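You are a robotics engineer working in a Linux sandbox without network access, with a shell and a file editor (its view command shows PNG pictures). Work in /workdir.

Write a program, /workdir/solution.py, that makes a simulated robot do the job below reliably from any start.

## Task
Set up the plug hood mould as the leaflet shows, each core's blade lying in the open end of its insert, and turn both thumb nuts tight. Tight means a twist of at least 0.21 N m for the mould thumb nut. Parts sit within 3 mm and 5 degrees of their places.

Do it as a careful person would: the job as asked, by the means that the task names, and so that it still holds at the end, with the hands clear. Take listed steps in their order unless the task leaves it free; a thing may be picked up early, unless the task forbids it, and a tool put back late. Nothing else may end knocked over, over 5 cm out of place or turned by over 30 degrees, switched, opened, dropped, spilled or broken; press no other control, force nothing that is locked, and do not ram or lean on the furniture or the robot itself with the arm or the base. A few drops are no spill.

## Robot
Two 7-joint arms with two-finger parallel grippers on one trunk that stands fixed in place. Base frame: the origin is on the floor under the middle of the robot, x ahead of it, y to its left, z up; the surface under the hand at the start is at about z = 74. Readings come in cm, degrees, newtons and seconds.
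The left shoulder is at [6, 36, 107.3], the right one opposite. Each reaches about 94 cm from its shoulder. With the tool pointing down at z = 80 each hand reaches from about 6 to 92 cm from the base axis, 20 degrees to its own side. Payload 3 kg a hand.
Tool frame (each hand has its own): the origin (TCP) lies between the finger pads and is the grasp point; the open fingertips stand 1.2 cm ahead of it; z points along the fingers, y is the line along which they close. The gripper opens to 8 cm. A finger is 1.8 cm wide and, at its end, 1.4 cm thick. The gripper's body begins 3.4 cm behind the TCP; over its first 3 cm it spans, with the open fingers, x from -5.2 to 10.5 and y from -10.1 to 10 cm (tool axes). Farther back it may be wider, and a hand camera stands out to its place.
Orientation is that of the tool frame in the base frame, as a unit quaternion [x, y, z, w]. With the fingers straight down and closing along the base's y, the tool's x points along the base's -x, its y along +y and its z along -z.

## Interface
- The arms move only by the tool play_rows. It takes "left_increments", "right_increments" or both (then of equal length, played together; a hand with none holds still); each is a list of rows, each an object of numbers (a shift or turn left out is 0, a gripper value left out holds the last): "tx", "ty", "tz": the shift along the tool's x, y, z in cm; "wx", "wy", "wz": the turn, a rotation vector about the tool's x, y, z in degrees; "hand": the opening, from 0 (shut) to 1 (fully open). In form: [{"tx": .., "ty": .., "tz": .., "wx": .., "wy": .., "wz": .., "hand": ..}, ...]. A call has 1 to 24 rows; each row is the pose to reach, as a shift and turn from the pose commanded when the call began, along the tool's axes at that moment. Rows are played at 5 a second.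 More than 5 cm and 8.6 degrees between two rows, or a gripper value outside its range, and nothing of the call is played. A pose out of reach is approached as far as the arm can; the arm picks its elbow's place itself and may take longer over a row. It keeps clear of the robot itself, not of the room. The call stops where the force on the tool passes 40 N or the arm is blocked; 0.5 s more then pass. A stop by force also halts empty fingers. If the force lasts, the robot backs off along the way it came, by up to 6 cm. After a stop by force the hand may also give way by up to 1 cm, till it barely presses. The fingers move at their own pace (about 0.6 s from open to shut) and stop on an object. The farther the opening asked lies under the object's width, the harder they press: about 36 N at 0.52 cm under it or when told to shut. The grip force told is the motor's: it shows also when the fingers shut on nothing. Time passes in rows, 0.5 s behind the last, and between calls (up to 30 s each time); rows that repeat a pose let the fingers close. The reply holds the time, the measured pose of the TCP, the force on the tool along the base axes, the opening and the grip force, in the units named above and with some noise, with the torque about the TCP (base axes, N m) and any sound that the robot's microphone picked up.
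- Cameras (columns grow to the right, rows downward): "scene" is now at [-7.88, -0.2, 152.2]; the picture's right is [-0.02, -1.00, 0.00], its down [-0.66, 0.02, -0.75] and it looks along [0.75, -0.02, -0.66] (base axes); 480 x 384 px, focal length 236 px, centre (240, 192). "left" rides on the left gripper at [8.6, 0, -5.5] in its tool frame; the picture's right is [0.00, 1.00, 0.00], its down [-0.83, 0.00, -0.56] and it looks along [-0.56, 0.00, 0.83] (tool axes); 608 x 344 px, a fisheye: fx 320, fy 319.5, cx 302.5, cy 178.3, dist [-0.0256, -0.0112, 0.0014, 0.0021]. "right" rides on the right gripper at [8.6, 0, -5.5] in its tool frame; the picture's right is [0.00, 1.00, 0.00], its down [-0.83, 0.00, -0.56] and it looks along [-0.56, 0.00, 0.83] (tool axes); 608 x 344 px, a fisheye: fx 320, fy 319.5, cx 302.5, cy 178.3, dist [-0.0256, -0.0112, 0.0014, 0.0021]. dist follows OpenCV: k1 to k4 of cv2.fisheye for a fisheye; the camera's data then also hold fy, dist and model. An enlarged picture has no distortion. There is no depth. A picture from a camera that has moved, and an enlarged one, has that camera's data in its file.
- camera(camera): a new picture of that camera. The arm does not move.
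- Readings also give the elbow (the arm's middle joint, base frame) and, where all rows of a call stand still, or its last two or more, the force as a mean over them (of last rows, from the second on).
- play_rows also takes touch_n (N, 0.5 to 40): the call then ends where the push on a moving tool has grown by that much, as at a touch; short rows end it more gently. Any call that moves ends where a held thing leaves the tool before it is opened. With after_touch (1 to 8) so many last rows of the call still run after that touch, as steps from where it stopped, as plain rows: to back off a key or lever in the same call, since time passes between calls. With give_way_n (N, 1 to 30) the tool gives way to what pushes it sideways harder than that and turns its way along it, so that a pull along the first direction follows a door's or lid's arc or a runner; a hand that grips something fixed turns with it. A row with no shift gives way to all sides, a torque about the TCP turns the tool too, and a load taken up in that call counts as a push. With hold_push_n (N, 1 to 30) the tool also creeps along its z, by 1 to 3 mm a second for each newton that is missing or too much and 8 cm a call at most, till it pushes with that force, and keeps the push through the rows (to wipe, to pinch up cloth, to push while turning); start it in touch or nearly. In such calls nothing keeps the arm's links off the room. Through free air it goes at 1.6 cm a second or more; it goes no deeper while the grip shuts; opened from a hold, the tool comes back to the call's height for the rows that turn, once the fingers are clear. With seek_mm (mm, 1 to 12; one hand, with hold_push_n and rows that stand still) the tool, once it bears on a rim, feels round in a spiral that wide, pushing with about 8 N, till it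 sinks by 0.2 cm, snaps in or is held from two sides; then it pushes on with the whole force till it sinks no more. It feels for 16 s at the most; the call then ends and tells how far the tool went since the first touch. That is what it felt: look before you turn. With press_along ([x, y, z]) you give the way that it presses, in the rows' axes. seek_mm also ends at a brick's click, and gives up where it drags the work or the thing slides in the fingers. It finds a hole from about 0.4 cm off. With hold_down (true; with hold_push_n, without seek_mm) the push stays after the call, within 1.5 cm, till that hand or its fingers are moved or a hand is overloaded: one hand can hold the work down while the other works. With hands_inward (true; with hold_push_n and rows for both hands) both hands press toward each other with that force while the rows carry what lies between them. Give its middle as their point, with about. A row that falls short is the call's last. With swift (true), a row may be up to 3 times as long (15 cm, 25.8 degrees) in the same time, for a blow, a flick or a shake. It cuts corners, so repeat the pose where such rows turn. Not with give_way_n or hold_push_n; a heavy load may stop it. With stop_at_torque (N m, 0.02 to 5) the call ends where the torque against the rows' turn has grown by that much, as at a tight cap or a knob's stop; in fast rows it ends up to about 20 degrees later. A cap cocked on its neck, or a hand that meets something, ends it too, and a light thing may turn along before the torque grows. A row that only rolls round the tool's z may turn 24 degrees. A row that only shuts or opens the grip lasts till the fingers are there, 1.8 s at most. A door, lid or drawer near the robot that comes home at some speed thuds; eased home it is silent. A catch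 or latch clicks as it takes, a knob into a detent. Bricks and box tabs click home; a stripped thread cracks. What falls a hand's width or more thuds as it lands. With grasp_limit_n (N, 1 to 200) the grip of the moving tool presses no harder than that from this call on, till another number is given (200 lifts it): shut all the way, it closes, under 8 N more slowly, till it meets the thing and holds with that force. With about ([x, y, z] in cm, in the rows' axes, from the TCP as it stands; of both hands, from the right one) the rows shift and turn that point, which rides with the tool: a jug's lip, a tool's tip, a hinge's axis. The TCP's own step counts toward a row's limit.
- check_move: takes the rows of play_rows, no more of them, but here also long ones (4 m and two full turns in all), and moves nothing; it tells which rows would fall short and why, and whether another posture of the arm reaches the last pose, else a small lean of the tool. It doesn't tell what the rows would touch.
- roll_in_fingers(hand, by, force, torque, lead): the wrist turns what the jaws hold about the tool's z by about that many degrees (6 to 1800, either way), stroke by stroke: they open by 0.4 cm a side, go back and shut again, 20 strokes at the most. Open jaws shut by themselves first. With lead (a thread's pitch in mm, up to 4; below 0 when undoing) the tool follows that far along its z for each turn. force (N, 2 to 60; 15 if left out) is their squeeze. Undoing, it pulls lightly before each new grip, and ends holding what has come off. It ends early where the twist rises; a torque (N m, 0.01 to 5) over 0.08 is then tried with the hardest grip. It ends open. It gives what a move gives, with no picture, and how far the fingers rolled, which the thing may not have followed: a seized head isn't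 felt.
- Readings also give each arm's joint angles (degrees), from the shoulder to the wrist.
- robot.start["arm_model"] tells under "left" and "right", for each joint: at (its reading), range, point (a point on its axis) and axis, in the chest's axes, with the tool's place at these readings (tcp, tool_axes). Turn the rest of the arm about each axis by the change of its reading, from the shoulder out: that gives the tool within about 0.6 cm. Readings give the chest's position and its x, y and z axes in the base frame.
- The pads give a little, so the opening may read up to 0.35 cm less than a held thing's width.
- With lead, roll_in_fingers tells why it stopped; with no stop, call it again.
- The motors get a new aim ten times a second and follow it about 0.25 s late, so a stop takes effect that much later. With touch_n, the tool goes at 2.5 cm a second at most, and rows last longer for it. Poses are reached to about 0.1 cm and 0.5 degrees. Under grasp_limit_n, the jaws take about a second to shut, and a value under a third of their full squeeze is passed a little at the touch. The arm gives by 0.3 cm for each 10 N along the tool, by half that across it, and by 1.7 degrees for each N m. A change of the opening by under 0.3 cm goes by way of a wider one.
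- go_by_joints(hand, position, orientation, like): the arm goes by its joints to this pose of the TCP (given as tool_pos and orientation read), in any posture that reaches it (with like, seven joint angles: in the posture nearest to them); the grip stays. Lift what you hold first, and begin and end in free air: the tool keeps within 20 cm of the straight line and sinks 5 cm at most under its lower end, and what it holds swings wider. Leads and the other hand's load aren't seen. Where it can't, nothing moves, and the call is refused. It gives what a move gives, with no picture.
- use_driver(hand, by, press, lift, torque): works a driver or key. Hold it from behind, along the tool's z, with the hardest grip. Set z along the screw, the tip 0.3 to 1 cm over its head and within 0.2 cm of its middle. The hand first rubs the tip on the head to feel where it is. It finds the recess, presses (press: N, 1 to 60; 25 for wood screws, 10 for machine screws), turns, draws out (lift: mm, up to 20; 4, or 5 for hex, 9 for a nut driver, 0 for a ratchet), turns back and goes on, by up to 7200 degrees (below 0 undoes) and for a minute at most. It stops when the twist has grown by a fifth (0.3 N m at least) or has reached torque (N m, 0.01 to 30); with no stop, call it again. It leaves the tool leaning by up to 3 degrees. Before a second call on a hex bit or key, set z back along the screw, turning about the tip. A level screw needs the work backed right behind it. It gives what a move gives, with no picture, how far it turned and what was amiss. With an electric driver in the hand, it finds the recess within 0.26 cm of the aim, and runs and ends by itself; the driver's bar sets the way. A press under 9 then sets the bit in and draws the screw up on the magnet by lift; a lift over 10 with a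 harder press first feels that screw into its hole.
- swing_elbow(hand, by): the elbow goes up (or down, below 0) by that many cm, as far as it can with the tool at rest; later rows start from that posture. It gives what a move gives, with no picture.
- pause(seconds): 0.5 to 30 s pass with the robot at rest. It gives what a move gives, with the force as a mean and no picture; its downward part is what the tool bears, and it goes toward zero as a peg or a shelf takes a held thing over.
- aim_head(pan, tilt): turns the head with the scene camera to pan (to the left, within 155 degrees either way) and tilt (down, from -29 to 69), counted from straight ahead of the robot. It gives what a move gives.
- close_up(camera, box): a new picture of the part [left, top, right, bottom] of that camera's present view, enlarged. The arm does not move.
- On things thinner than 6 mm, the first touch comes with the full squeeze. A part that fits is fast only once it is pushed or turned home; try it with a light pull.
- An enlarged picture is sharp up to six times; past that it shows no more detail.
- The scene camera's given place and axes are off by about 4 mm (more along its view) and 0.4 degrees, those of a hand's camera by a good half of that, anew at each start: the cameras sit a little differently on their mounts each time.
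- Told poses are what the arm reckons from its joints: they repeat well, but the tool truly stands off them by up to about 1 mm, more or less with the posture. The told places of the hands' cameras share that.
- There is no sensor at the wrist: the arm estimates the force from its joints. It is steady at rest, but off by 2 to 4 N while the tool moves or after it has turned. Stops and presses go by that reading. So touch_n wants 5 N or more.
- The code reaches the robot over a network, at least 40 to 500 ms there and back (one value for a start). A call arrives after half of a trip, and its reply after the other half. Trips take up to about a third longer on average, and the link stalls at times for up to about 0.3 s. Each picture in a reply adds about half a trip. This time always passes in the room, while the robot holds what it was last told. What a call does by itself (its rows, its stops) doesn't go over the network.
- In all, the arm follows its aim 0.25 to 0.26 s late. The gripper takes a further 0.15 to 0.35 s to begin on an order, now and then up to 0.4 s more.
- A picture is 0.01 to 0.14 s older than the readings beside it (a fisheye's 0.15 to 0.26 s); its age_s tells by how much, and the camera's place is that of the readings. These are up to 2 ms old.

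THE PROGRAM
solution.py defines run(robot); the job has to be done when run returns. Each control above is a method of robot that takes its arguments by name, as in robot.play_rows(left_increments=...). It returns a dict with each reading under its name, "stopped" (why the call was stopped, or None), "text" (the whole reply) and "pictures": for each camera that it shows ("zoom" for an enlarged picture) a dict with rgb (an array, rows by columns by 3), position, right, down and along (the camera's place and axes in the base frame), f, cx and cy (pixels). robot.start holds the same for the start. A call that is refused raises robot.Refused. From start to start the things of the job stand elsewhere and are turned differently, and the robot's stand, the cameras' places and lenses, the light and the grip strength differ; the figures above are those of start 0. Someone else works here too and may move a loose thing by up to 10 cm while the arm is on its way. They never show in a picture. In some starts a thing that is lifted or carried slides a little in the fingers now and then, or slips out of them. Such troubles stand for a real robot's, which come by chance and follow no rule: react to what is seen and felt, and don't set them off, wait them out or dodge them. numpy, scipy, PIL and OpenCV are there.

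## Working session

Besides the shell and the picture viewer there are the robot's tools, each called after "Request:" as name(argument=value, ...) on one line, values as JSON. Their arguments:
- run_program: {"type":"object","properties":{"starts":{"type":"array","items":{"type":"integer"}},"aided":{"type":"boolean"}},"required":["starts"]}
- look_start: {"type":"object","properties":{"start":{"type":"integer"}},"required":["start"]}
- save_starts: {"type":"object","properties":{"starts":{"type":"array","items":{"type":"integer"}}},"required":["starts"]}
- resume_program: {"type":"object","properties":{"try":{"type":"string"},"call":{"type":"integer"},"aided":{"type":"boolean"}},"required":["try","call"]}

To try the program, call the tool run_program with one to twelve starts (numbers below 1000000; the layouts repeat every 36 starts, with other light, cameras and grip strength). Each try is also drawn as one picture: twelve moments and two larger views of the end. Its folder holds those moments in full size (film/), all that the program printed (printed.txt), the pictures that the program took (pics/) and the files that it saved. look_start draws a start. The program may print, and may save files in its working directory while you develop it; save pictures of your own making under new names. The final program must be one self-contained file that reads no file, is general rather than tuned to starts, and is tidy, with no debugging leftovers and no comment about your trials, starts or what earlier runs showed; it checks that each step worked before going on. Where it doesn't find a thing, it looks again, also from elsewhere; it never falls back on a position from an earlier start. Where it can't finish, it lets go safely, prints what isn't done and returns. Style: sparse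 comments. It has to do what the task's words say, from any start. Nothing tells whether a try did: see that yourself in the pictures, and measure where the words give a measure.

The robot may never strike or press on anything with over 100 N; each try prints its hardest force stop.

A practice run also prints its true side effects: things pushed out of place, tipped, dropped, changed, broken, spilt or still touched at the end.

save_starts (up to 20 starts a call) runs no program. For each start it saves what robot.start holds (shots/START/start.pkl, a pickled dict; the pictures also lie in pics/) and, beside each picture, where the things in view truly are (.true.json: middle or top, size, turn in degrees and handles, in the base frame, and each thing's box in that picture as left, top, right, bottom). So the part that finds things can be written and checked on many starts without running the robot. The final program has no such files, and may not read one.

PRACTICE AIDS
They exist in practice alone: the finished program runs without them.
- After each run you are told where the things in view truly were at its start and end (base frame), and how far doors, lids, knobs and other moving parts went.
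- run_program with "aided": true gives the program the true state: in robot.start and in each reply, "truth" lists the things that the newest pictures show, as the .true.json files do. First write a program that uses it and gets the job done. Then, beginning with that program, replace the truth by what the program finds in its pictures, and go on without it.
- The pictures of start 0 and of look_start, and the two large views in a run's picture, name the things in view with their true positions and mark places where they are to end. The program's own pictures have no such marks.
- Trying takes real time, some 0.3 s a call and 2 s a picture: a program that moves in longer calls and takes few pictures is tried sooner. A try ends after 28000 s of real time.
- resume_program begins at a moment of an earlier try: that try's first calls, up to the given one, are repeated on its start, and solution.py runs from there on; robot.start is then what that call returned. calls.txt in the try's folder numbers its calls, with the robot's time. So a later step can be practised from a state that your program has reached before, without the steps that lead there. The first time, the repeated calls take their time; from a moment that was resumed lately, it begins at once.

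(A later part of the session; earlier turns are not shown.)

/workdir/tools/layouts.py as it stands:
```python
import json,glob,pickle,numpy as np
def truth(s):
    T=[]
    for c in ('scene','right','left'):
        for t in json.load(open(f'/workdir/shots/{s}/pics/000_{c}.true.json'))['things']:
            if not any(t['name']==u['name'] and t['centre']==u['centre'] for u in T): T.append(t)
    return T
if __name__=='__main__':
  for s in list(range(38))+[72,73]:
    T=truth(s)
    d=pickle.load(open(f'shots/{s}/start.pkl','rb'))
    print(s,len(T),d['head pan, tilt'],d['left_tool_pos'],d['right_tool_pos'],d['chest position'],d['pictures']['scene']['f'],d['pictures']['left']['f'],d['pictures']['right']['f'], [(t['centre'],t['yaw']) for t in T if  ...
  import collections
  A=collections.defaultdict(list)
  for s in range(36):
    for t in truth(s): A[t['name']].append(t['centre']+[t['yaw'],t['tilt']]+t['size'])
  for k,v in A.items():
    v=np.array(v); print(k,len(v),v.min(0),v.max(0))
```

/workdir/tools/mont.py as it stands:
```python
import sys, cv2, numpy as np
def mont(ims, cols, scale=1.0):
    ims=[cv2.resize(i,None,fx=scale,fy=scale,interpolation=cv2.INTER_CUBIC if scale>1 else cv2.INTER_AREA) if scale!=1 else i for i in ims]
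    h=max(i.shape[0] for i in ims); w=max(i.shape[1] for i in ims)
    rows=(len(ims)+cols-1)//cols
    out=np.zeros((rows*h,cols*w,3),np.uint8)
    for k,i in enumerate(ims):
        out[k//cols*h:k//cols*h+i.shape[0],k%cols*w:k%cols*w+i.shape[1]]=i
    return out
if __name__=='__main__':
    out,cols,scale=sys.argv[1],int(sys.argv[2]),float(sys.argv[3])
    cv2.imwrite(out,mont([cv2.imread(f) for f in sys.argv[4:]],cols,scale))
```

```bash
cd /workdir && cat src/h_run.py src/z_dev.py tools/build.sh
```

```text
# ---------------------------------------------------------------- the job

STROKE, TIGHT_TORQUE = 285, 0.3
NUT_TOOL = shift(z=2.05) @ DOWN  # high enough for the fingertips to pass over the guide pin
MOST_SETBACKS = 9


class Job(Scout):
    def __init__(self, robot):
        super().__init__(robot)
        self.move, self.shifts = None, 0
        self.nut = None  # a nut that is on its stud but not tight yet: the arm, its final pose, and how far it has to go

    def hover_over(self, arm, move):
        """A pose above the grip from which to look, shifted aside where things are close."""
        joints, others = arm.posture(move.pick), self.others(move.thing)

        def ease(offset):
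            room = self.room(shift(*offset) @ move.pick, fingers(5), arm.links(joints) + offset, others)
            return (room / ROOMY).min() - 0.1 * np.hypot(*offset[:2]) + arm.reaches(shift(*offset) @ move.pick)

        offsets = grid([0, -1, 1], [0, -1, 1], [HOVER])
        return shift(*offsets[0] if joints is None else max(offsets, key=ease)) @ move.pick

    def approach(self, things, planner):
        """Brings a hand over the easiest of the things. Gives the move to make with it, or None."""
        for looks in range(5):
            move = min(filter(None, map(planner, things)), key=lambda option: option.cost, default=None)
            if not move:
                return None
            distance, angle = separation(move.arm.pose, shift(z=HOVER) @ move.pick)
            if not looks or distance > 2.5 or angle > 17:
                self.travel(move.arm, self.hover_over(move.arm, move), max(move.opening, 5))
                if looks < 3:
                    things = [self.inspect(move.arm, move.thing)]
                    continue
            return move

    def next_move(self, seat):
        things = [thing for thing in self.loose if thing.kind == seat.kind]
        if not things:
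            raise Setback(f"no {seat.kind} is in sight")
        perched = [thing for thing in things if thing.low[2] > self.level + 0.5]
        move = self.approach(perched or things, lambda thing: self.plan(thing, seat))
        if not move:
            neighbours = [other for other in self.loose if any(0 < np.linalg.norm(other.middle - thing.middle) - 1
                                                               < thing.shape.radius + 5 for thing in things)]
            move = self.approach(neighbours, lambda thing: self.relocation(thing, alike(thing.kind, thing.pose)[0]))
        if not move:
            self.decoys += [thing.middle for thing in things if thing not in self.inspected]
            raise Setback(f"no {seat.kind} is within reach")
        return move

    def check_grip(self):
        if not -0.45 < self.move.arm.opening - self.move.hold.width < 0.3 + 3 * abs(self.move.hold.slant[1, 2]):
            raise Setback(f"the {self.move.thing.kind} is not in the fingers")

    def pick(self, move):
        arm, thing, self.move = move.arm, move.thing, move
        above = self.hover_over(arm, move)
        arm.play(between(arm.pose, above, 1) + [above] * 3, move.opening)
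        for height, stride in ((3, 0.5), (0, 0.5), (0, 0.2)):
            if height or separation(arm.pose, move.pick)[0] > 0.25:
                arm.feel(shift(z=height) @ move.pick, stride, 8)
        if separation(arm.pose, move.pick)[0] > 0.25:
            raise Setback(f"the fingers met something on the way to the {thing.kind}")
        arm.glide(move.pick)
        arm.set_opening(0)
        self.check_grip()
        self.loose.remove(thing)
        off = untwist(inverse(arm.pose) @ move.pick) * (1, 0, 1, 0, 1, 0)
        self.load = Thing(thing.kind, twist(off) @ inverse(move.hold.pose))
        if move.way != "drag":
            arm.glide(shift(z=3) @ arm.pose, 1)
            self.check_grip()

    def let_go(self, arm, opening):
        arm.set_opening(opening)
        self.load = None
        arm.glide(shift(z=HOVER) @ arm.pose, 0.8)

    def set_down(self, arm, target, release):
        self.travel(arm, shift(z=1.5) @ target @ inverse(self.load.pose))
        self.regard_load(arm, arm.look(carry(arm.pose, self.load.middle), 7), arm.jaws)
        goal = target @ inverse(self.load.pose)
        arm.glide(shift(z=0.8) @ goal, 0.5)
        for _ in range(2):
            if arm.pose[2, 3] > goal[2, 3] + 0.15:
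                arm.feel(shift(z=-0.1) @ goal, 0.15)
        self.loose.append(Thing(self.load.kind, target))
        self.let_go(arm, release)

    def draw_near(self, move):
        move.arm.feel(shift(*move.target[:2, 3] - move.thing.pose[:2, 3], 0.05) @ move.arm.pose, 0.5, 15)
        self.loose.append(Thing(self.load.kind, shift(*move.arm.pose[:2, 3] - move.pick[:2, 3]) @ move.thing.pose))
        self.let_go(move.arm, move.release)

    def insert(self, move, seat):
        """Lowers the held part into its seat. Gives the seat's pose as this hand sees it and how far short it stopped."""
        arm, place = move.arm, inverse(self.bolster.pose) @ move.target
        home, entered = {"top plate": (0.2, 0.9), "thumb nut": (1, 1.6)}.get(seat.kind, (0.12, 0.5))
        self.travel(arm, shift(z=seat.depth + 1.1) @ move.target @ inverse(self.load.pose))
        for attempt in range(4):
            target = self.aim(arm, seat) @ place
            goal = target @ inverse(self.load.pose)
            if separation(arm.pose, goal)[1] < 2.5:
                arm.glide(shift(z=seat.depth + 0.3) @ goal, 0.4)
                for push in range(3 if attempt else 2):
                    if push and attempt and arm.pose[2, 3] - goal[2, 3] > entered:
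                        arm.seek()
                    if arm.pose[2, 3] - goal[2, 3] > home:
                        arm.feel(shift(z=goal[2, 3] - 0.2 - arm.pose[2, 3]) @ arm.pose if push and attempt else shift(z=-0.2) @ goal, 0.12)
                    self.check_grip()
                note("short", arm.pose[:3, 3] - goal[:3, 3])
                if arm.pose[2, 3] - goal[2, 3] < entered:
                    return target, arm.pose[2, 3] - goal[2, 3]
            arm.glide(shift(z=goal[2, 3] + seat.depth + 0.9 - arm.pose[2, 3]) @ arm.pose, 0.5)
            arm.glide(shift(z=seat.depth + 0.9) @ goal, 0.5)
        raise Setback(f"the {seat.kind} does not go in")

    def install(self, seat):
        move = self.next_move(seat)
        self.pick(move)
        if move.way == "seat":
            target, short = self.insert(move, seat)
            if seat.kind == "thumb nut":
                self.nut, self.load = (move.arm, target, short), None
                return
            self.let_go(move.arm, move.release)
            seated, seen = self.view_seat(move.arm, seat.kind, target)
            if not seated:
                self.loose += [seen] if seen else []
                self.inspected.append(seen)
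                raise Setback(f"the {seat.kind} does not sit in its place")
            self.tick_off(seat)
        elif move.way == "drag":
            self.draw_near(move)
        else:
            self.set_down(move.arm, move.target, move.release)
        self.shifts += move.way != "seat"
        if self.shifts > 5:
            raise Setback(f"no good grip on the {seat.kind} is found")

    def tighten(self, seat):
        """Runs the nut down in long strokes, then turns it until the wrist feels it tight."""
        arm, target, short = self.nut

        def tool(rise):
            return shift(*target[:3, 3] + UP * max(rise, 0)) @ turn("z", heading(arm.pose @ DOWN)) @ NUT_TOOL

        def stroke(degrees, rise):
            arm.roll(arm.roll_to_middle() - degrees / 2, 4)
            arm.glide(tool(rise))
            arm.set_opening(0)
            if arm.opening < 2:
                self.nut = None
                raise Setback("the thumb nut is not on its stud")
            arm.roll(degrees, 0)

        if separation(arm.pose, tool(short))[0] > 2:
            self.travel(arm, tool(4), 5)
            arm.feel(tool(short), 0.4)
        for done in range(int(short / (THREAD_PITCH * STROKE / 360))):
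            self.nut = arm, target, short - (done + 1) * THREAD_PITCH * STROKE / 360
            stroke(STROKE, self.nut[2] - 0.1)
        for _ in range(6):
            arm.roll(arm.roll_to_middle(), 4)
            arm.glide(tool(0))
            if arm.turn_until(TIGHT_TORQUE):
                break
        else:
            raise Setback("the thumb nut does not get tight")
        stroke(96, 0)
        self.let_go(arm, 4.2)
        seated, seen = self.view_seat(arm, seat.kind, target)
        if not seated:
            self.nut = arm, target, 0.3
            raise Setback("the thumb nut is not down on the plate")
        self.nut = None
        self.tick_off(seat)

    def tick_off(self, seat):
        self.done.append(seat)
        self.setbacks, self.shifts, self.decoys = 0, 0, []

    def free_hand(self):
        """Puts down whatever the working hand holds and takes the hand away."""
        arm = self.active
        if not arm:
            return
        arm.send([{}] * 3)
        if self.load and arm.opening < 0.3:
            self.load = None
        if not self.load and arm.opening > 0.3 and arm.squeeze > 5:
            arm.set_opening(arm.opening + 1)
        if arm.pose[2, 3] < self.level + 9:
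            arm.feel(shift(z=3.5) @ arm.pose, 0.5, 20)
        if self.load:
            held, hold = Thing(self.load.kind, arm.pose @ self.load.pose), self.move.hold._replace(pose=inverse(self.load.pose))
            targets = self.free_poses(held, self.move.target)
            _, target, release = min((self.landing(arm, held, one, arm.pose, targets) for one in (hold, self.move.hold)),
                                     key=lambda option: option[0])
            if target is None:
                raise Setback(f"there is nowhere to put the {held.kind} down")
            self.set_down(arm, target, release)
        self.park()

    def recover(self, seat):
        near = (self.active.pose if self.active else self.bolster.pose)[:3, 3]
        self.free_hand()
        if self.nut:
            return
        self.survey(self.overview(), seat.kind)
        guesses = [thing for thing in self.loose if thing.kind == seat.kind]
        if not guesses or len(self.decoys) in (2, 5) and not any(thing in self.inspected for thing in guesses):
            self.loose = [thing for thing in self.loose if thing not in guesses]
            self.search(seat.kind, near)

    def work(self):
        troubled = False
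        while len(self.done) < len(SEATS) and self.setbacks < MOST_SETBACKS:
            seat = SEATS[len(self.done)]
            try:
                if self.head_mend is None:
                    self.begin()
                elif troubled:
                    self.recover(seat)
                elif self.nut:
                    self.tighten(seat)
                else:
                    self.install(seat)
                troubled = False
            except (Setback, self.robot.Refused) as trouble:
                print(f"Setback with the {seat.kind}: {trouble}")
                self.setbacks, troubled = self.setbacks + 1, True

    def finish(self):
        for _ in range(3):
            try:
                self.free_hand()
            except (Setback, self.robot.Refused) as trouble:
                print(f"Setback while clearing the hands: {trouble}")
        left = [seat.kind for seat in SEATS[len(self.done):]]
        print("Not done: " + ", ".join(left) if left else "The mould is set up and both thumb nuts are tight.")


def run(robot):
    job = Job(robot)
    try:
        job.work()
    finally:
        job.finish()
# ================================================================ development only
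import pickle, time, os, traceback
np.set_printoptions(precision=2, suppress=True, linewidth=220)
_S = dict(call=0, n=0, log=[], job=None)


def _versus(a):
    T = [t for t in _S.get("truth") or [] if a.kind in PARTS and a.kind.split()[0] in t["name"] and "block" not in t["name"] and "rod" not in t["name"]]
    if not T:
        return ""
    t = min(T, key=lambda t: np.linalg.norm(a.middle - t["centre"]))
    d = a.middle - t["centre"]
    h = 0 if a.kind in ROUND or a.tilt > 20 else wrap(heading(a.pose) - t["yaw"] - 90)
    h = (h + 90) % 180 - 90 if a.kind == "top plate" else h
    return " {%s%.2f %.2f %.2f h%.0f T%.0f}" % ("WRONG " * bool(np.linalg.norm(d) > .6 or abs(h) > 12 or abs(a.tilt - t["tilt"]) > 12), *d, h, t["tilt"])


def _fmt(a):
    if isinstance(a, Thing):
        return "%s%s h%.0f t%.0f s%.2f e%.1f" % (a.kind, np.round(a.middle, 2), heading(a.pose), a.tilt, a.score, a.evidence) + _versus(a)
    if isinstance(a, Move):
        return "Move(%s c%.2f w%.1f hc%.1f open%.1f/%.1f pick y%.0f l%.0f end y%.0f l%.0f%s)" % (
            a.arm.side, a.cost, a.hold.width, a.hold.cost, a.opening, a.release, heading(a.pick @ DOWN), lean_of(a.pick),
            heading(a.target @ a.hold.pose @ DOWN), lean_of(a.target @ a.hold.pose), " " + a.way.upper() + " sl%.0f" % (2 * np.degrees(untwist(a.hold.slant)[3])) + " at%s" % np.round(carry(a.hold.pose, UP * PAD), 2))
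    if isinstance(a, Seat):
        return "%s@%.1f" % (a.kind, a.pose[1, 3])
    if isinstance(a, Arm):
        return a.side
    if isinstance(a, (float, np.floating)):
        return "%.3f" % a
    if isinstance(a, (list, tuple)):
        return "[" + "; ".join(map(_fmt, a)) + "]"
    if isinstance(a, np.ndarray) and a.shape == (4, 4):
        return str(untwist(a) * [1, 1, 1, 57.3, 57.3, 57.3])
    return "{..}" if isinstance(a, (dict, View)) else str(a)


def note(*args, view=None, things=()):
    tag = ""
    if view is not None:
        im = (255 * (np.clip(view.rgb[:, :, ::-1], 0, 255) / 255.) ** .7).astype(np.uint8).copy()
        for i, t in enumerate(things):
            for u in np.round(traced(view, t.shape, inverse(view.pose) @ t.pose)[1]).astype(int):
                im[u[1]:u[1] + 1 + (view.size[0] < 700), u[0]:u[0] + 1 + (view.size[0] < 700)] = (0, 255, 0) if i == 0 or len(things) > 3 else (0, 0, 255)
        _S["n"] += 1
        tag = "v%03d_%03d_%s.jpg" % (_S["call"], _S["n"], args[0])
        cv2.putText(im, tag[:-4], (4, 20), 0, .7, (0, 255, 255), 2)
        cv2.imwrite(tag, im)
    print("#%d" % _S["call"], *map(_fmt, args), tag, flush=True)


def _trace(cls, name):
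    f = getattr(cls, name)

    def g(self, *a, **k):
        t0 = time.process_time()
        try:
            r = f(self, *a, **k)
        except Setback as e:
            note("!!", name, *a, "SETBACK:", e)
            raise
        note(name, *a, "->", r, "(%.1fs)" % (time.process_time() - t0))
        return r
    setattr(cls, name, g)


for _n in "plan inspect calibrate_hand search set_down draw_near tighten recover".split():
    if hasattr(Job, _n):
        _trace(Job, _n)
_install = Job.install


def _install_saved(self, seat):
    pickle.dump(dict(mend=[a.mend for a in self.arms], head=self.head_mend, level=self.level, bolster=self.bolster.pose,
                     fixtures=[(t.kind, t.pose) for t in self.fixtures], loose=[(t.kind, t.pose, t.score) for t in self.loose],
                     done=len(self.done), active=self.active and self.active.side), open("state_%03d.pkl" % _S["call"], "wb"))
    note("=====", seat)
    return _install(self, seat)


Job.install = _install_saved
_choose = choose
_look = Arm.look


def _look_kept(self, *a, **k):
    _S["view"] = _look(self, *a, **k)
    return _S["view"]


Arm.look = _look_kept


def choose(found, wanted, eye, *a, **k):
    r = _choose(found, wanted, eye, *a, **k)
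    if "view" in _S and np.allclose(eye, _S["view"].eye):
        note("look", sorted(found, key=lambda t: -t.evidence * t.score)[:3], view=_S["view"], things=r[:1])
    else:
        note("found", r)
    return r


class _Spy:
    def __init__(self, robot):
        self._r, self.start, self.Refused = robot, robot.start, robot.Refused

    def __getattr__(self, name):
        def call(**k):
            _S["call"] += 1
            r = getattr(self._r, name)(**k)
            if r.get("truth"):
                _S["truth"] = r["truth"] + (_S.get("truth", []) if k.get("camera") == "scene" and _S["log"][-1][1].get("camera") == "scene" else [])
            _S["log"].append((name, k, {a: b for a, b in r.items() if a != "pictures"},
                              {c: {a: b for a, b in p.items() if a != "rgb"} for c, p in (r.get("pictures") or {}).items()}))
            side = k.get("hand") or next((s for s in ("left", "right") if s + "_increments" in k), None)
            if side and side + "_tool_pos" in r:
                rows = k.get(side + "_increments", [{}])
                print("   .%d %s %s n%d %s t%.0f" % (_S["call"], name[:4], side[0], len(rows), {a: b for a, b in k.items() if "incr" not in a and a != "hand"} or "", r["time_s"]),
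                      r[side + "_tool_pos"], "F", r[side + "_contact_force"], "w", r[side + "_gripper_width"], r[side + "_gripper_force"],
                      "q", np.round(r[side + "_joint angles"]).astype(int).tolist(), r["stopped"] or "", flush=True)
            return r
        return call


_run = run


def run(robot):
    spy = _Spy(robot)
    if RESUME:
        st = pickle.loads(RESUME)
        spy.start = st["start"]

        def begin(self):
            _S["job"] = self
            for a, m in zip(self.arms, st["mend"]):
                a.mend, a.reading = m, robot.start
            self.head_mend, self.level, self.bolster = st["head"], st["level"], Thing("bolster", st["bolster"])
            self.fixtures, self.loose = [Thing(*t) for t in st["fixtures"]], [Thing(*t) for t in st["loose"]]
            self.done, self.active = SEATS[:st["done"]], next((a for a in self.arms if a.side == st["active"]), None)
        Job.begin = begin
        _S["call"] = RESUME_CALL
    t0 = time.time()
    try:
        _run(spy)
    except Exception:
        print(traceback.format_exc())
    print("END calls", _S["call"], "cpu %.0f real %.0f" % (time.process_time(), time.time() - t0))
    pickle.dump((spy.start, _S["log"]), open("log.pkl", "wb"))
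#!/bin/bash
# build.sh            -> clean solution.py (note(...) statements stripped)
# build.sh dev [state.pkl]  -> with logging; optional saved state to resume from
cd /workdir && python3 - "$@" <<'P'
import sys,glob,ast,re
src=''.join(open(f).read() for f in sorted(glob.glob('src/[a-y]_*.py')))
if len(sys.argv)>1:
    st=sys.argv[2] if len(sys.argv)>2 else None
    if st:
        import pickle,os,numpy as np
        D=pickle.load(open(st,'rb')); S=pickle.load(open(os.path.dirname(st)+'/log.pkl','rb'))[0]; S.pop('truth',None)
        for q in S['pictures'].values(): q['rgb']=np.zeros(q['rgb'].shape[:2]+(0,),np.uint8)
        D['start']=S
    src+='RESUME=%r\nRESUME_CALL=%d\n'%(pickle.dumps(D) if st else None,int(re.findall(r'state_(\d+)',st)[0]) if st else 0)+open('src/z_dev.py').read()
else:
    drop=set()
    for n in ast.walk(ast.parse(src)):
        if isinstance(n,ast.Expr) and isinstance(n.value,ast.Call) and getattr(n.value.func,'id','')=='note': drop|=set(range(n.lineno,n.end_lineno+1))
    src='\n'.join(l for i,l in enumerate(src.split('\n'),1) if i not in drop).rstrip()+'\n'
compile(src,'solution.py','exec'); open('solution.py','w').write(src); print(len(src.split('\n')),'lines')
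P
```

```bash
cd /workdir && cat tmp/plan_all.py && cat tools/lib.py tools/rep.py && export OMP_NUM_THREADS=1 && (timeout 550 python3 tmp/plan_all.py "range(0,36,2)" > tmp/pa0.txt 2>&1 & timeout 550 python3 tmp/plan_all.py "range(1,36,2)" > tmp/pa1.txt 2>&1; wait); wc tmp/pa0.txt tmp/pa1.txt; head -c 2500 tmp/pa0.txt
```

```text
exec(open('/workdir/tools/lib.py').read())
def put(arm,pose,opening=None):
    q=arm.posture(pose); arm.reading=dict(arm.reading); r=arm.reading
    r[arm.side+'_tool_pos']=pose[:3,3]; r[arm.side+'_orientation']=Rotation.from_matrix(pose[:3,:3]).as_quat()
    if q is not None: r[arm.side+'_joint angles']=np.degrees(q)
    if opening: r[arm.side+'_gripper_width']=opening
def play(arm,poses,opening=None,**k):
    Z.append(max(p[2,3] for p in poses)-max(poses[0][2,3],poses[-1][2,3])); put(arm,poses[-1],opening)
Arm.play=play
for s in eval(sys.argv[1]):
    j=true_job(s); t0=time.time(); out=[]
    for a in j.arms: put(a,a.home)
    for seat in SEATS:
        for n in range(4):
            ms=[(j.plan(t,seat),t) for t in j.loose if t.kind==seat.kind]
            if not any(m for m,t in ms):
                print(s,'NO PLAN',_fmt(ms[0][1])); j.loose.remove(ms[0][1]); break
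            m=min([m for m,t in ms if m],key=lambda m:m.cost); Z=[]; err=''
            try: j.travel(m.arm,shift(z=HOVER)@m.pick,5)
            except Setback as e: err+=' TO PICK: %s'%e
            put(m.arm,shift(z=3)@m.pick,m.hold.width); j.active=m.arm; j.loose.remove(m.thing); j.load=Thing(seat.kind,inverse(m.hold.pose))
            try: j.travel(m.arm,shift(z=1 if m.way!="seat" else seat.depth+.9)@m.target@m.hold.pose)
            except Setback as e: err+=' TO SEAT: %s'%e
            j.load=None; put(m.arm,shift(z=HOVER)@m.target@m.hold.pose,m.release)
            if len(sys.argv)>2 or m.cost>2.5 or err or max(Z+[0])>9: print(s,_fmt(m.thing)[:-11],_fmt(m),np.round(Z),err)
            if m.way=="seat": break
            j.loose.append(Thing(seat.kind,m.target))
        j.done.append(seat)
    print(s,'time %.0f'%(time.time()-t0),flush=True)
import pickle,sys,time,glob,json
sys.path.insert(0,'/workdir/tools')
for _f in sorted(glob.glob('/workdir/src/[a-y]_*.py')): exec(compile(open(_f).read(),_f,'exec'))
from mont import mont
from layouts import truth
np.set_printoptions(precision=2,suppress=True,linewidth=200)
NAMES={'brass cavity insert':'brass insert','copper cavity insert':'copper insert','wide core pin':'wide core','slim core pin':'slim core','guide pin':'guide pin','mould top plate':'top plate','sprue bush':'sprue bush','mould thumb nut':'thumb nut'}
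def true_things(s):
    return [(NAMES[t['name']],np.array(t['centre']),t['yaw']+90,t['tilt']) for t in truth(s%36) if t['name'] in NAMES]
def true_bolster(s):
    T=truth(s%36)
    for n,d in(('mould bolster',(0,0)),('guide rod',(9.5,-32.9)),('return spring',(3,-32.9)),('nylon spacer',(-3,-32.9))):
        c=[t['centre'] for t in T if t['name']==n]
        if c: c=max(c,key=lambda c:c[1]); return np.array([c[0]-d[0],c[1]-d[1],74.])
def draw(view,things,im=None,col=(0,255,0),label=True):
    if im is None: im=(255*(np.clip(view.rgb[:,:,::-1],0,255)/255.)**.75).astype(np.uint8).copy()
    for t in things:
        for u in np.round(traced(view,t.shape,inverse(view.pose)@t.pose)[1]).astype(int): im[u[1],u[0]]=col
        u=view.project(t.middle).astype(int)
        if label: cv2.putText(im,'%s %.2f'%(t.kind[:5],t.score),(int(u[0])-25,int(u[1])-22),0,0.4,(0,255,255),1)
    return im
def old_mosaic(s):
    V=pickle.load(open(f'/workdir/runs/008_start{s}/survey.pkl','rb')); I=[p['rgb'].astype(np.float32) for p in V]
    def g(a,b): return np.median((a.sum(1)+1)/(b.sum(1)+1))
    I[1]*=g(I[4][0],I[1][-1]); I[0]*=g(I[1][:,0],I[0][:,-1]); I[2]*=g(I[1][:,-1],I[2][:,0]); I[3]*=g(I[4][:,0],I[3][:,-1]); I[5]*=g(I[4][:,-1],I[5][:,0])
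    return dict(V[0],rgb=np.vstack([np.hstack(I[:3]),np.hstack(I[3:])]))
def note(*a,**k): pass
exec(open('/workdir/src/z_dev.py').read().split('def note(')[0])
class FakeRobot:
    Refused=RuntimeError
    def __init__(s,n): s.start=pickle.load(open(f'/workdir/shots/{n}/start.pkl','rb'))
def true_job(s):
    j=Job(FakeRobot(s)); B=true_bolster(s); j.bolster=Thing('bolster',shift(*B))
    j.fixtures=[Thing(k,shift(*B+(x,y,0))) for k,x,y in(('leaflet',25,0),('leaflet',25.2,-58.7),('pin block',15,19.7),('bush block',14.5,-19.7),('rack',7,-35.7))]
    for k,c,yaw,tilt in true_things(s):
        j.loose.append(Thing(k,shift(c[0],c[1],74)@resting(k,turn('z',yaw)@turn('y',90 if tilt>45 else 0))))
    return j
def restore(run,call):
    """Job as it was at the last saved state before call, with the readings of that call."""
    start,log=pickle.load(open(f'/workdir/runs/{run}/log.pkl','rb'))
    r=FakeRobot(0); r.start=start; j=Job(r)
    f=[f for f in sorted(glob.glob(f'/workdir/runs/{run}/state_*.pkl')) if int(f[-7:-4])<=call][-1]; st=pickle.load(open(f,'rb'))
    for a,m in zip(j.arms,st['mend']):
        a.mend=m; a.reading=[l[2] for l in log[:call] if 'left_tool_pos' in l[2]][-1]
    j.head_mend,j.level,j.bolster=st['head'],st['level'],Thing('bolster',st['bolster'])
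    j.fixtures,j.loose=[Thing(*t) for t in st['fixtures']],[Thing(*t) for t in st['loose']]
    j.done,j.active=SEATS[:st['done']],next((a for a in j.arms if a.side==st['active']),None); j.log=log
    return j
def picture(run,call):
    d=json.load(open(f'/workdir/runs/{run}/pics/{call:03d}_zoom.json')); log=pickle.load(open(f'/workdir/runs/{run}/log.pkl','rb'))[1]
    return dict(log[call-1][3]['zoom'],rgb=cv2.imread(f'/workdir/runs/{run}/pics/{call:03d}_zoom.png')[:,:,::-1])
def rep(f,*pairs):
    p='/workdir/src/'+f; s=open(p).read()
    for a,b in zip(pairs[::2],pairs[1::2]):
        assert s.count(a)==1,(f,s.count(a),a)
        s=s.replace(a,b)
    open(p,'w').write(s)
def span(f,a,b,new):
    p='/workdir/src/'+f; s=open(p).read(); i=s.index(a); j=s.index(b,i+1) if b else len(s)
    open(p,'w').write(s[:i]+new+s[j:])
   59  1111  5956 tmp/pa0.txt
   59  1125  6023 tmp/pa1.txt
  118  2236 11979 total
0 wide core[ 86.9 -12.5  75.6] h70 t0 Move(right c3.51 w1.6 hc0.0 open3.8/2.8 pick y70 l23 end y0 l23 SEAT sl0 at[0.  0.  2.6]) [0. 0. 0.] 
0 guide pin[87.6  8.6 76.1] h59 t0 Move(left c2.93 w1.2 hc0.0 open3.4/2.4 pick y-15 l23 end y-90 l23 SEAT sl0 at[0.  0.  2.8]) [0. 0. 0.] 
0 guide pin[93.6 23.3 76.1] h6 t0 Move(left c5.41 w1.2 hc0.2 open2.6/2.4 pick y180 l38 end y-90 l38 SEAT sl0 at[0.  0.  3.3]) [0. 2.] 
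0 top plate[77.5 -3.6 74.8] h2 t0 Move(right c2.58 w4.4 hc0.1 open5.2/5.6 pick y92 l0 end y90 l0 SEAT sl0 at[0.  0.  1.3]) [0. 0. 2.] 
0 time 5
2 thumb nut[84.   -2.1  74.78] h163 t0 Move(right c4.66 w3.0 hc0.0 open5.2/4.2 pick y-165 l22 end y120 l22 SHIFT sl0 at[0.  0.  1.5]) [0. 2.] 
2 time 5
4 thumb nut[81.5   2.2  74.78] h-159 t0 Move(left c3.84 w3.0 hc0.0 open5.2/4.2 pick y165 l15 end y150 l15 SHIFT sl0 at[0.  0.  1.4]) [0. 3.] 
4 time 6
6 brass insert[66.6 10.8 75. ] h-94 t0 Move(right c2.95 w4.0 hc0.6 open5.4/5.2 pick y-4 l0 end y90 l0 SEAT sl0 at[0.  0.  2.1]) [0. 4.] 
6 sprue bush[ 74.1  -37.9   75.39] h-91 t90 Move(right c4.91 w2.8 hc0.0 open5.0/4.0 pick y-91 l13 end y-166 l13 SHIFT sl0 at[0.  0.  2.1]) [6. 1.] 
6 sprue bush[ 45.   -17.    75.39] h-49 t90 Move(left c8.62 w2.8 hc0.9 open5.0/4.0 pick y-166 l45 end y-135 l45 SEAT sl0 at[0.  0.  2.5]) [0. 0. 1.] 
6 thumb nut[ 82.1  -11.4   74.78] h-96 t0 Move(right c3.34 w3.0 hc0.0 open5.2/4.2 pick y0 l8 end y0 l8 SHIFT sl0 at[0.  0.  1.4]) [0. 0. 3.] 
6 thumb nut[81.4  -0.5  74.78] h-143 t0 Move(right c4.12 w3.0 hc0.0 open5.2/4.2 pick y-165 l15 end y180 l15 SHIFT sl0 at[0.  0.  1.4]) [0. 3.] 
6 time 9
8 guide pin[86.1  6.3 76.1] h106 t0 Move(left c3.05 w1.2 hc0.0 open3.4/2.4 pick y165 l22 end y-90 l22 SEAT sl0 at[0.  0.  2.8]) [0. 0. 2.] 
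8 top plate[80.  -6.  74.8] h0 t0 Move(right c4.19 w4.4 hc0.1 open6.6/5.6 pick y90 l8 end y90 l8 SHIFT sl0 at[0.  0.  1.3]) [0. 0. 4.] 
8 thumb nut[85.4  22.1  74.78] h-179 t0 Move(left c3.46 w3.0 hc0.0 open5.2/4.2 pick y0 l8 end y0 l8 SHIFT sl0 at[0.  0.  1.4]) [0. 0. 1.] 
8 thumb nut[87.8  -8.4  74.78] h-71 t0 Move(right c5.41 w3.0 hc0.1 open5.2/4.2 pick y-165 l30 end y120 l30 SHIFT sl0 at[0.  0.  1.5]) [0. 3.] 
8 time 7
10 time 7
12 thumb nut[80.9  -5.1  74.78] h-90 t0 Move(right c3.56 w3.0 hc0.0 open5.2/4.2 pick y165 l7 end y165 l7 SHIFT sl0 at[0.  0.  1.4]) [0. 3.] 
12 time 5
14 slim core[ 84.6 -12.6  75.6] h94 t0 Move(right c2.90 w1.6 hc0.8 open3.8/2.8 pick y-176 l15 end y90 l15 SEAT sl0 at[0.  0.  3.4]) [0. 0.] 
14 thumb nut[83.9   1.7  74.78] h19 t0 M
```

```bash
cd /workdir && cat tmp/pa0.txt tmp/pa1.txt | grep -E "NO PLAN|TO PICK|TO SEAT|Error|Trace|c[6-9]\.|c[0-9][0-9]\." ; grep time tmp/pa?.txt | awk '{printf "%s ", $3}'; tools/build.sh dev
```

```text
6 sprue bush[ 45.   -17.    75.39] h-49 t90 Move(left c8.62 w2.8 hc0.9 open5.0/4.0 pick y-166 l45 end y-135 l45 SEAT sl0 at[0.  0.  2.5]) [0. 0. 1.] 
16 slim core[ 88.5 -32.2  75.6] h-81 t0 Move(right c6.15 w1.6 hc2.3 open3.8/2.8 pick y-81 l21 end y-30 l12 SHIFT sl-20 at[0.  0.  2.6]) [1. 0.] 
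16 thumb nut[87.1  -1.8  74.78] h-22 t0 Move(right c7.35 w3.0 hc0.2 open5.2/4.2 pick y-150 l38 end y105 l38 SHIFT sl0 at[0.  0.  1.6]) [0. 3.] 
28 thumb nut[88.    3.9  74.78] h11 t0 Move(left c7.27 w3.0 hc0.2 open5.2/4.2 pick y165 l38 end y-105 l38 SHIFT sl0 at[0.  0.  1.6]) [0. 3.] 
3 top plate[81.1  0.3 74.8] h-4 t0 Move(right c8.87 w4.4 hc1.6 open6.6/5.6 pick y-94 l38 end y-90 l38 SHIFT sl0 at[0.  0.1 2.1]) [0. 0. 4.] 
3 thumb nut[88.9  11.1  74.78] h-16 t0 Move(left c6.02 w3.0 hc0.1 open5.2/4.2 pick y165 l30 end y-120 l30 SHIFT sl0 at[0.  0.  1.5]) [0. 0. 4.] 
13 wide core[ 88.3 -37.   75.6] h149 t0 Move(right c7.70 w1.2 hc1.4 open3.4/2.4 pick y149 l38 end y150 l38 SHIFT sl0 at[4.1 0.  2. ]) [0. 2.] 
23 slim core[ 86.7 -26.5  75.6] h-133 t0 Move(right c6.39 w1.6 hc1.6 open3.8/2.8 pick y47 l12 end y45 l9 SHIFT sl10 at[0.  0.  2.6]) [0. 2.] 
25 guide pin[45.   3.  74.6] h-41 t90 Move(right c10.47 w1.2 hc2.0 open3.4/2.4 pick y22 l30 end y60 l60 SHIFT sl0 at[0.8 0.  2.8]) [0. 1.]  TO PICK: a pose is out of reach
25 thumb nut[ 86.7  -27.1   74.78] h122 t0 Move(right c7.87 w3.0 hc3.0 open5.2/4.2 pick y90 l11 end y90 l9 SHIFT sl8 at[-0.3  0.   1.8]) [ 0.  0. 12.] 
29 guide pin[50.   3.  74.6] h44 t90 Move(left c10.18 w1.2 hc2.0 open3.4/2.4 pick y107 l30 end y60 l60 SHIFT sl0 at[0.8 0.  2.8]) [0. 1.] 
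35 wide core[ 93.5 -33.5  75.6] h-175 t0 Move(right c11.49 w1.2 hc4.2 open2.6/2.4 pick y-175 l35 end y155 l30 SHIFT sl-23 at[3.  0.  2.3]) [ 0.  0. 14.] 
35 top plate[83.2 -4.5 74.8] h-175 t0 Move(right c8.81 w4.4 hc3.6 open6.6/5.6 pick y95 l9 end y95 l8 DRAG sl4 at[ 0.  10.5  1.6]) [0. 0.] 
5 5 6 9 7 7 5 6 8 6 9 7 5 6 8 7 7 7 10 7 7 9 7 7 9 7 6 7 6 10 11 6 10 6 5 32 1741 lines
```

Request:
run_program(starts=[2], aided=true)

```text
start 2: the program ran to its end; ended at 820 s after 371 calls; force stops 0; side effects: none; picture: runs/015_start2/film.png
truly, at the start (base frame, cm): brass cavity insert middle [69.2, 14.6, 75.0], turned -75.0 degrees; wide core pin middle [49.3, 2.6, 75.6], turned 159.0 degrees; copper cavity insert middle [62.0, 16.7, 75.0], turned -85.0 degrees; slim core pin middle [83.1, -22.7, 75.6], turned -35.0 degrees; copper cavity insert middle [55.5, 5.2, 75.0], turned -88.0 degrees; slim core pin middle [46.6, -13.5, 75.6], turned -127.0 degrees; brass cavity insert middle [68.5, 6.9, 75.0], turned -72.0 degrees; wide core pin middle [47.2, -24.1, 75.6], turned -169.0 degrees; guide pin middle [79.3, 15.4, 76.1], turned 105.0 degrees; guide pin middle [81.8, -7.7, 76.1], turned 152.0 degrees; mould top plate middle [74.3, -10.5, 74.8], turned -99.0 degrees; sprue bush middle [67.8, -27.7, 75.2], turned 67.0 degrees; mould thumb nut middle [84.0, -2.1, 74.8], turned 73.0 degrees; mould thumb nut middle [51.5, -31.7, 74.8], turned 149.0 degrees; guide rod middle [72.5, -43.9, 84.2], turned -90.0 degrees; press iron middle [80.0, -46.7, 87.8], turned -90.0 degrees
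truly, at the end (base frame, cm): brass cavity insert middle [64.3, -16.3, 76.4], turned -90.0 degrees; wide core pin middle [62.2, -5.6, 77.0], turned -90.0 degrees; copper cavity insert middle [64.3, -12.8, 76.4], turned -90.0 degrees; slim core pin middle [62.2, -9.2, 77.0], turned -90.0 degrees; copper cavity insert middle [64.3, -9.2, 76.4], turned -90.0 degrees; slim core pin middle [62.1, -12.8, 77.0], turned -90.0 degrees; brass cavity insert middle [64.3, -5.6, 76.4], turned -90.0 degrees; wide core pin middle [62.1, -16.4, 77.0], turned -90.0 degrees; guide pin middle [64.3, -19.2, 77.5], turned 45.0 degrees; guide pin middle [64.3, -2.8, 77.5], turned -133.0 degrees; mould top plate middle [64.2, -11.0, 78.2], turned -90.0 degrees; sprue bush middle [64.2, -11.0, 79.2], turned 73.0 degrees; mould thumb nut middle [64.3, -0.2, 79.8], turned -29.0 degrees; mould thumb nut middle [64.3, -21.8, 79.8], turned 107.0 degrees; nylon spacer middle [60.0, -49.5, 78.3], turned -90.0 degrees; nylon spacer middle [60.0, -43.9, 78.3], turned -90.0 degrees
lay r n2  t756 [64.27, -0.17, 81.16] F [-0.9, -1.0, 0.5] w 4.03 0.1 q [1, 51, 37, 92, -38, 49, -157] 
   .353 play r n1  t757 [64.27, -0.17, 81.16] F [-0.9, -0.5, 0.3] w 2.86 28.1 q [1, 51, 37, 92, -38, 49, -157] 
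   .354 play r n13  t760 [64.29, -0.18, 81.06] F [4.0, 3.3, 1.8] w 2.86 28.3 q [44, 44, -14, 94, 15, 43, 98] 
   .355 play r n13  t764 [64.35, -0.11, 81.16] F [-1.6, -0.1, 1.3] w 3.95 0.0 q [0, 52, 38, 92, -39, 50, -158] 
   .356 play r n2  t765 [64.29, -0.22, 81.05] F [0.1, -1.9, 1.8] w 3.95 0.0 q [0, 52, 38, 92, -39, 49, -158] 
   .357 play r n1  t766 [64.27, -0.17, 81.05] F [-1.2, 0.1, 2.2] w 2.94 28.4 q [0, 52, 38, 92, -39, 49, -158] 
   .358 play r n13  t770 [64.3, -0.18, 80.96] F [2.2, 3.4, -1.1] w 2.94 27.9 q [44, 44, -15, 94, 15, 43, 97] 
   .359 play r n7  t773 [64.25, -0.24, 81.11] F [-0.7, 0.3, 0.6] w 4.03 0.0 q [20, 44, 12, 95, -12, 42, -29] 
   .360 play r n2  t774 [64.35, -0.15, 81.13] F [0.6, -0.2, 0.5] w 4.03 0.2 q [21, 44, 12, 94, -13, 43, -28] 
   .361 roll r n1 {'by': 360, 'force': 60, 'torque': 0.3, 'lead': 1.25} t802 [64.27, -0.18, 81.11] F [-0.9, -0.6, 2.1] w 4.48 0.1 q [14, 46, 20, 94, -21, 44, -64] the twist at the wrist rose to the torque asked for
   .362 play r n3  t804 [64.29, -0.15, 81.1] F [0.9, 0.5, 2.1] w 3.98 0.0 q [10, 47, 26, 93, -27, 46, -90] 
   .363 play r n2  t805 [64.3, -0.16, 81.11] F [-0.3, -0.5, 1.5] w 3.98 0.1 q [10, 47, 26, 93, -26, 46, -90] 
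   .364 play r n1  t806 [64.3, -0.2, 81.11] F [-0.7, 0.0, 1.3] w 2.86 27.8 q [9, 47, 26, 94, -26, 45, -90] 
   .365 play r n6  t808 [64.24, -0.19, 81.08] F [-2.4, -0.6, 1.5] w 2.91 27.7 q [24, 44, 8, 94, -8, 43, -5] 
   .366 play r n1  t809 [64.3, -0.18, 81.13] F [1.5, -0.5, 1.1] w 4.2 0.1 q [24, 44, 8, 94, -8, 43, -4] 
   .367 play r n9  t811 [64.35, -0.25, 87.14] F [0.6, -0.3, 0.8] w 4.2 0.0 q [23, 38, 9, 95, -7, 48, -5] 
#368 seat thumb nut[64.3  -0.19 79.86] h120 t0 s0.70 e7.5 {0.00 0.01 0.06 h0 T0} [-0.02 -0.01  0.  ] [thumb nut[64.31 -0.18 80.88] h120 t1 s0.25 e0.7 {WRONG 0.01 0.02 1.08 h0 T0}] v368_063_seat.jpg
#368 tighten thumb nut@10.8 -> None (0.2s) 
   .369 play r n3  t813 [64.35, -0.24, 87.14] F [0.4, -0.7, 1.3] w 4.2 0.0 q [23, 38, 9, 95, -7, 48, -5] 
   .370 play r n20  t818 [41.79, -37.94, 102.14] F [1.4, 1.4, 2.3] w 4.2 0.1 q [2, -30, -5, 156, -3, 54, -9] 
   .371 play r n8  t820 [36.03, -47.99, 106.03] F [0.8, -0.6, 0.2] w 4.2 0.0 q [-9, -42, -12, 158, -9, 64, -14] 
The mould is set up and both thumb nuts are tight.
END calls 371 cpu 52 real 912
```

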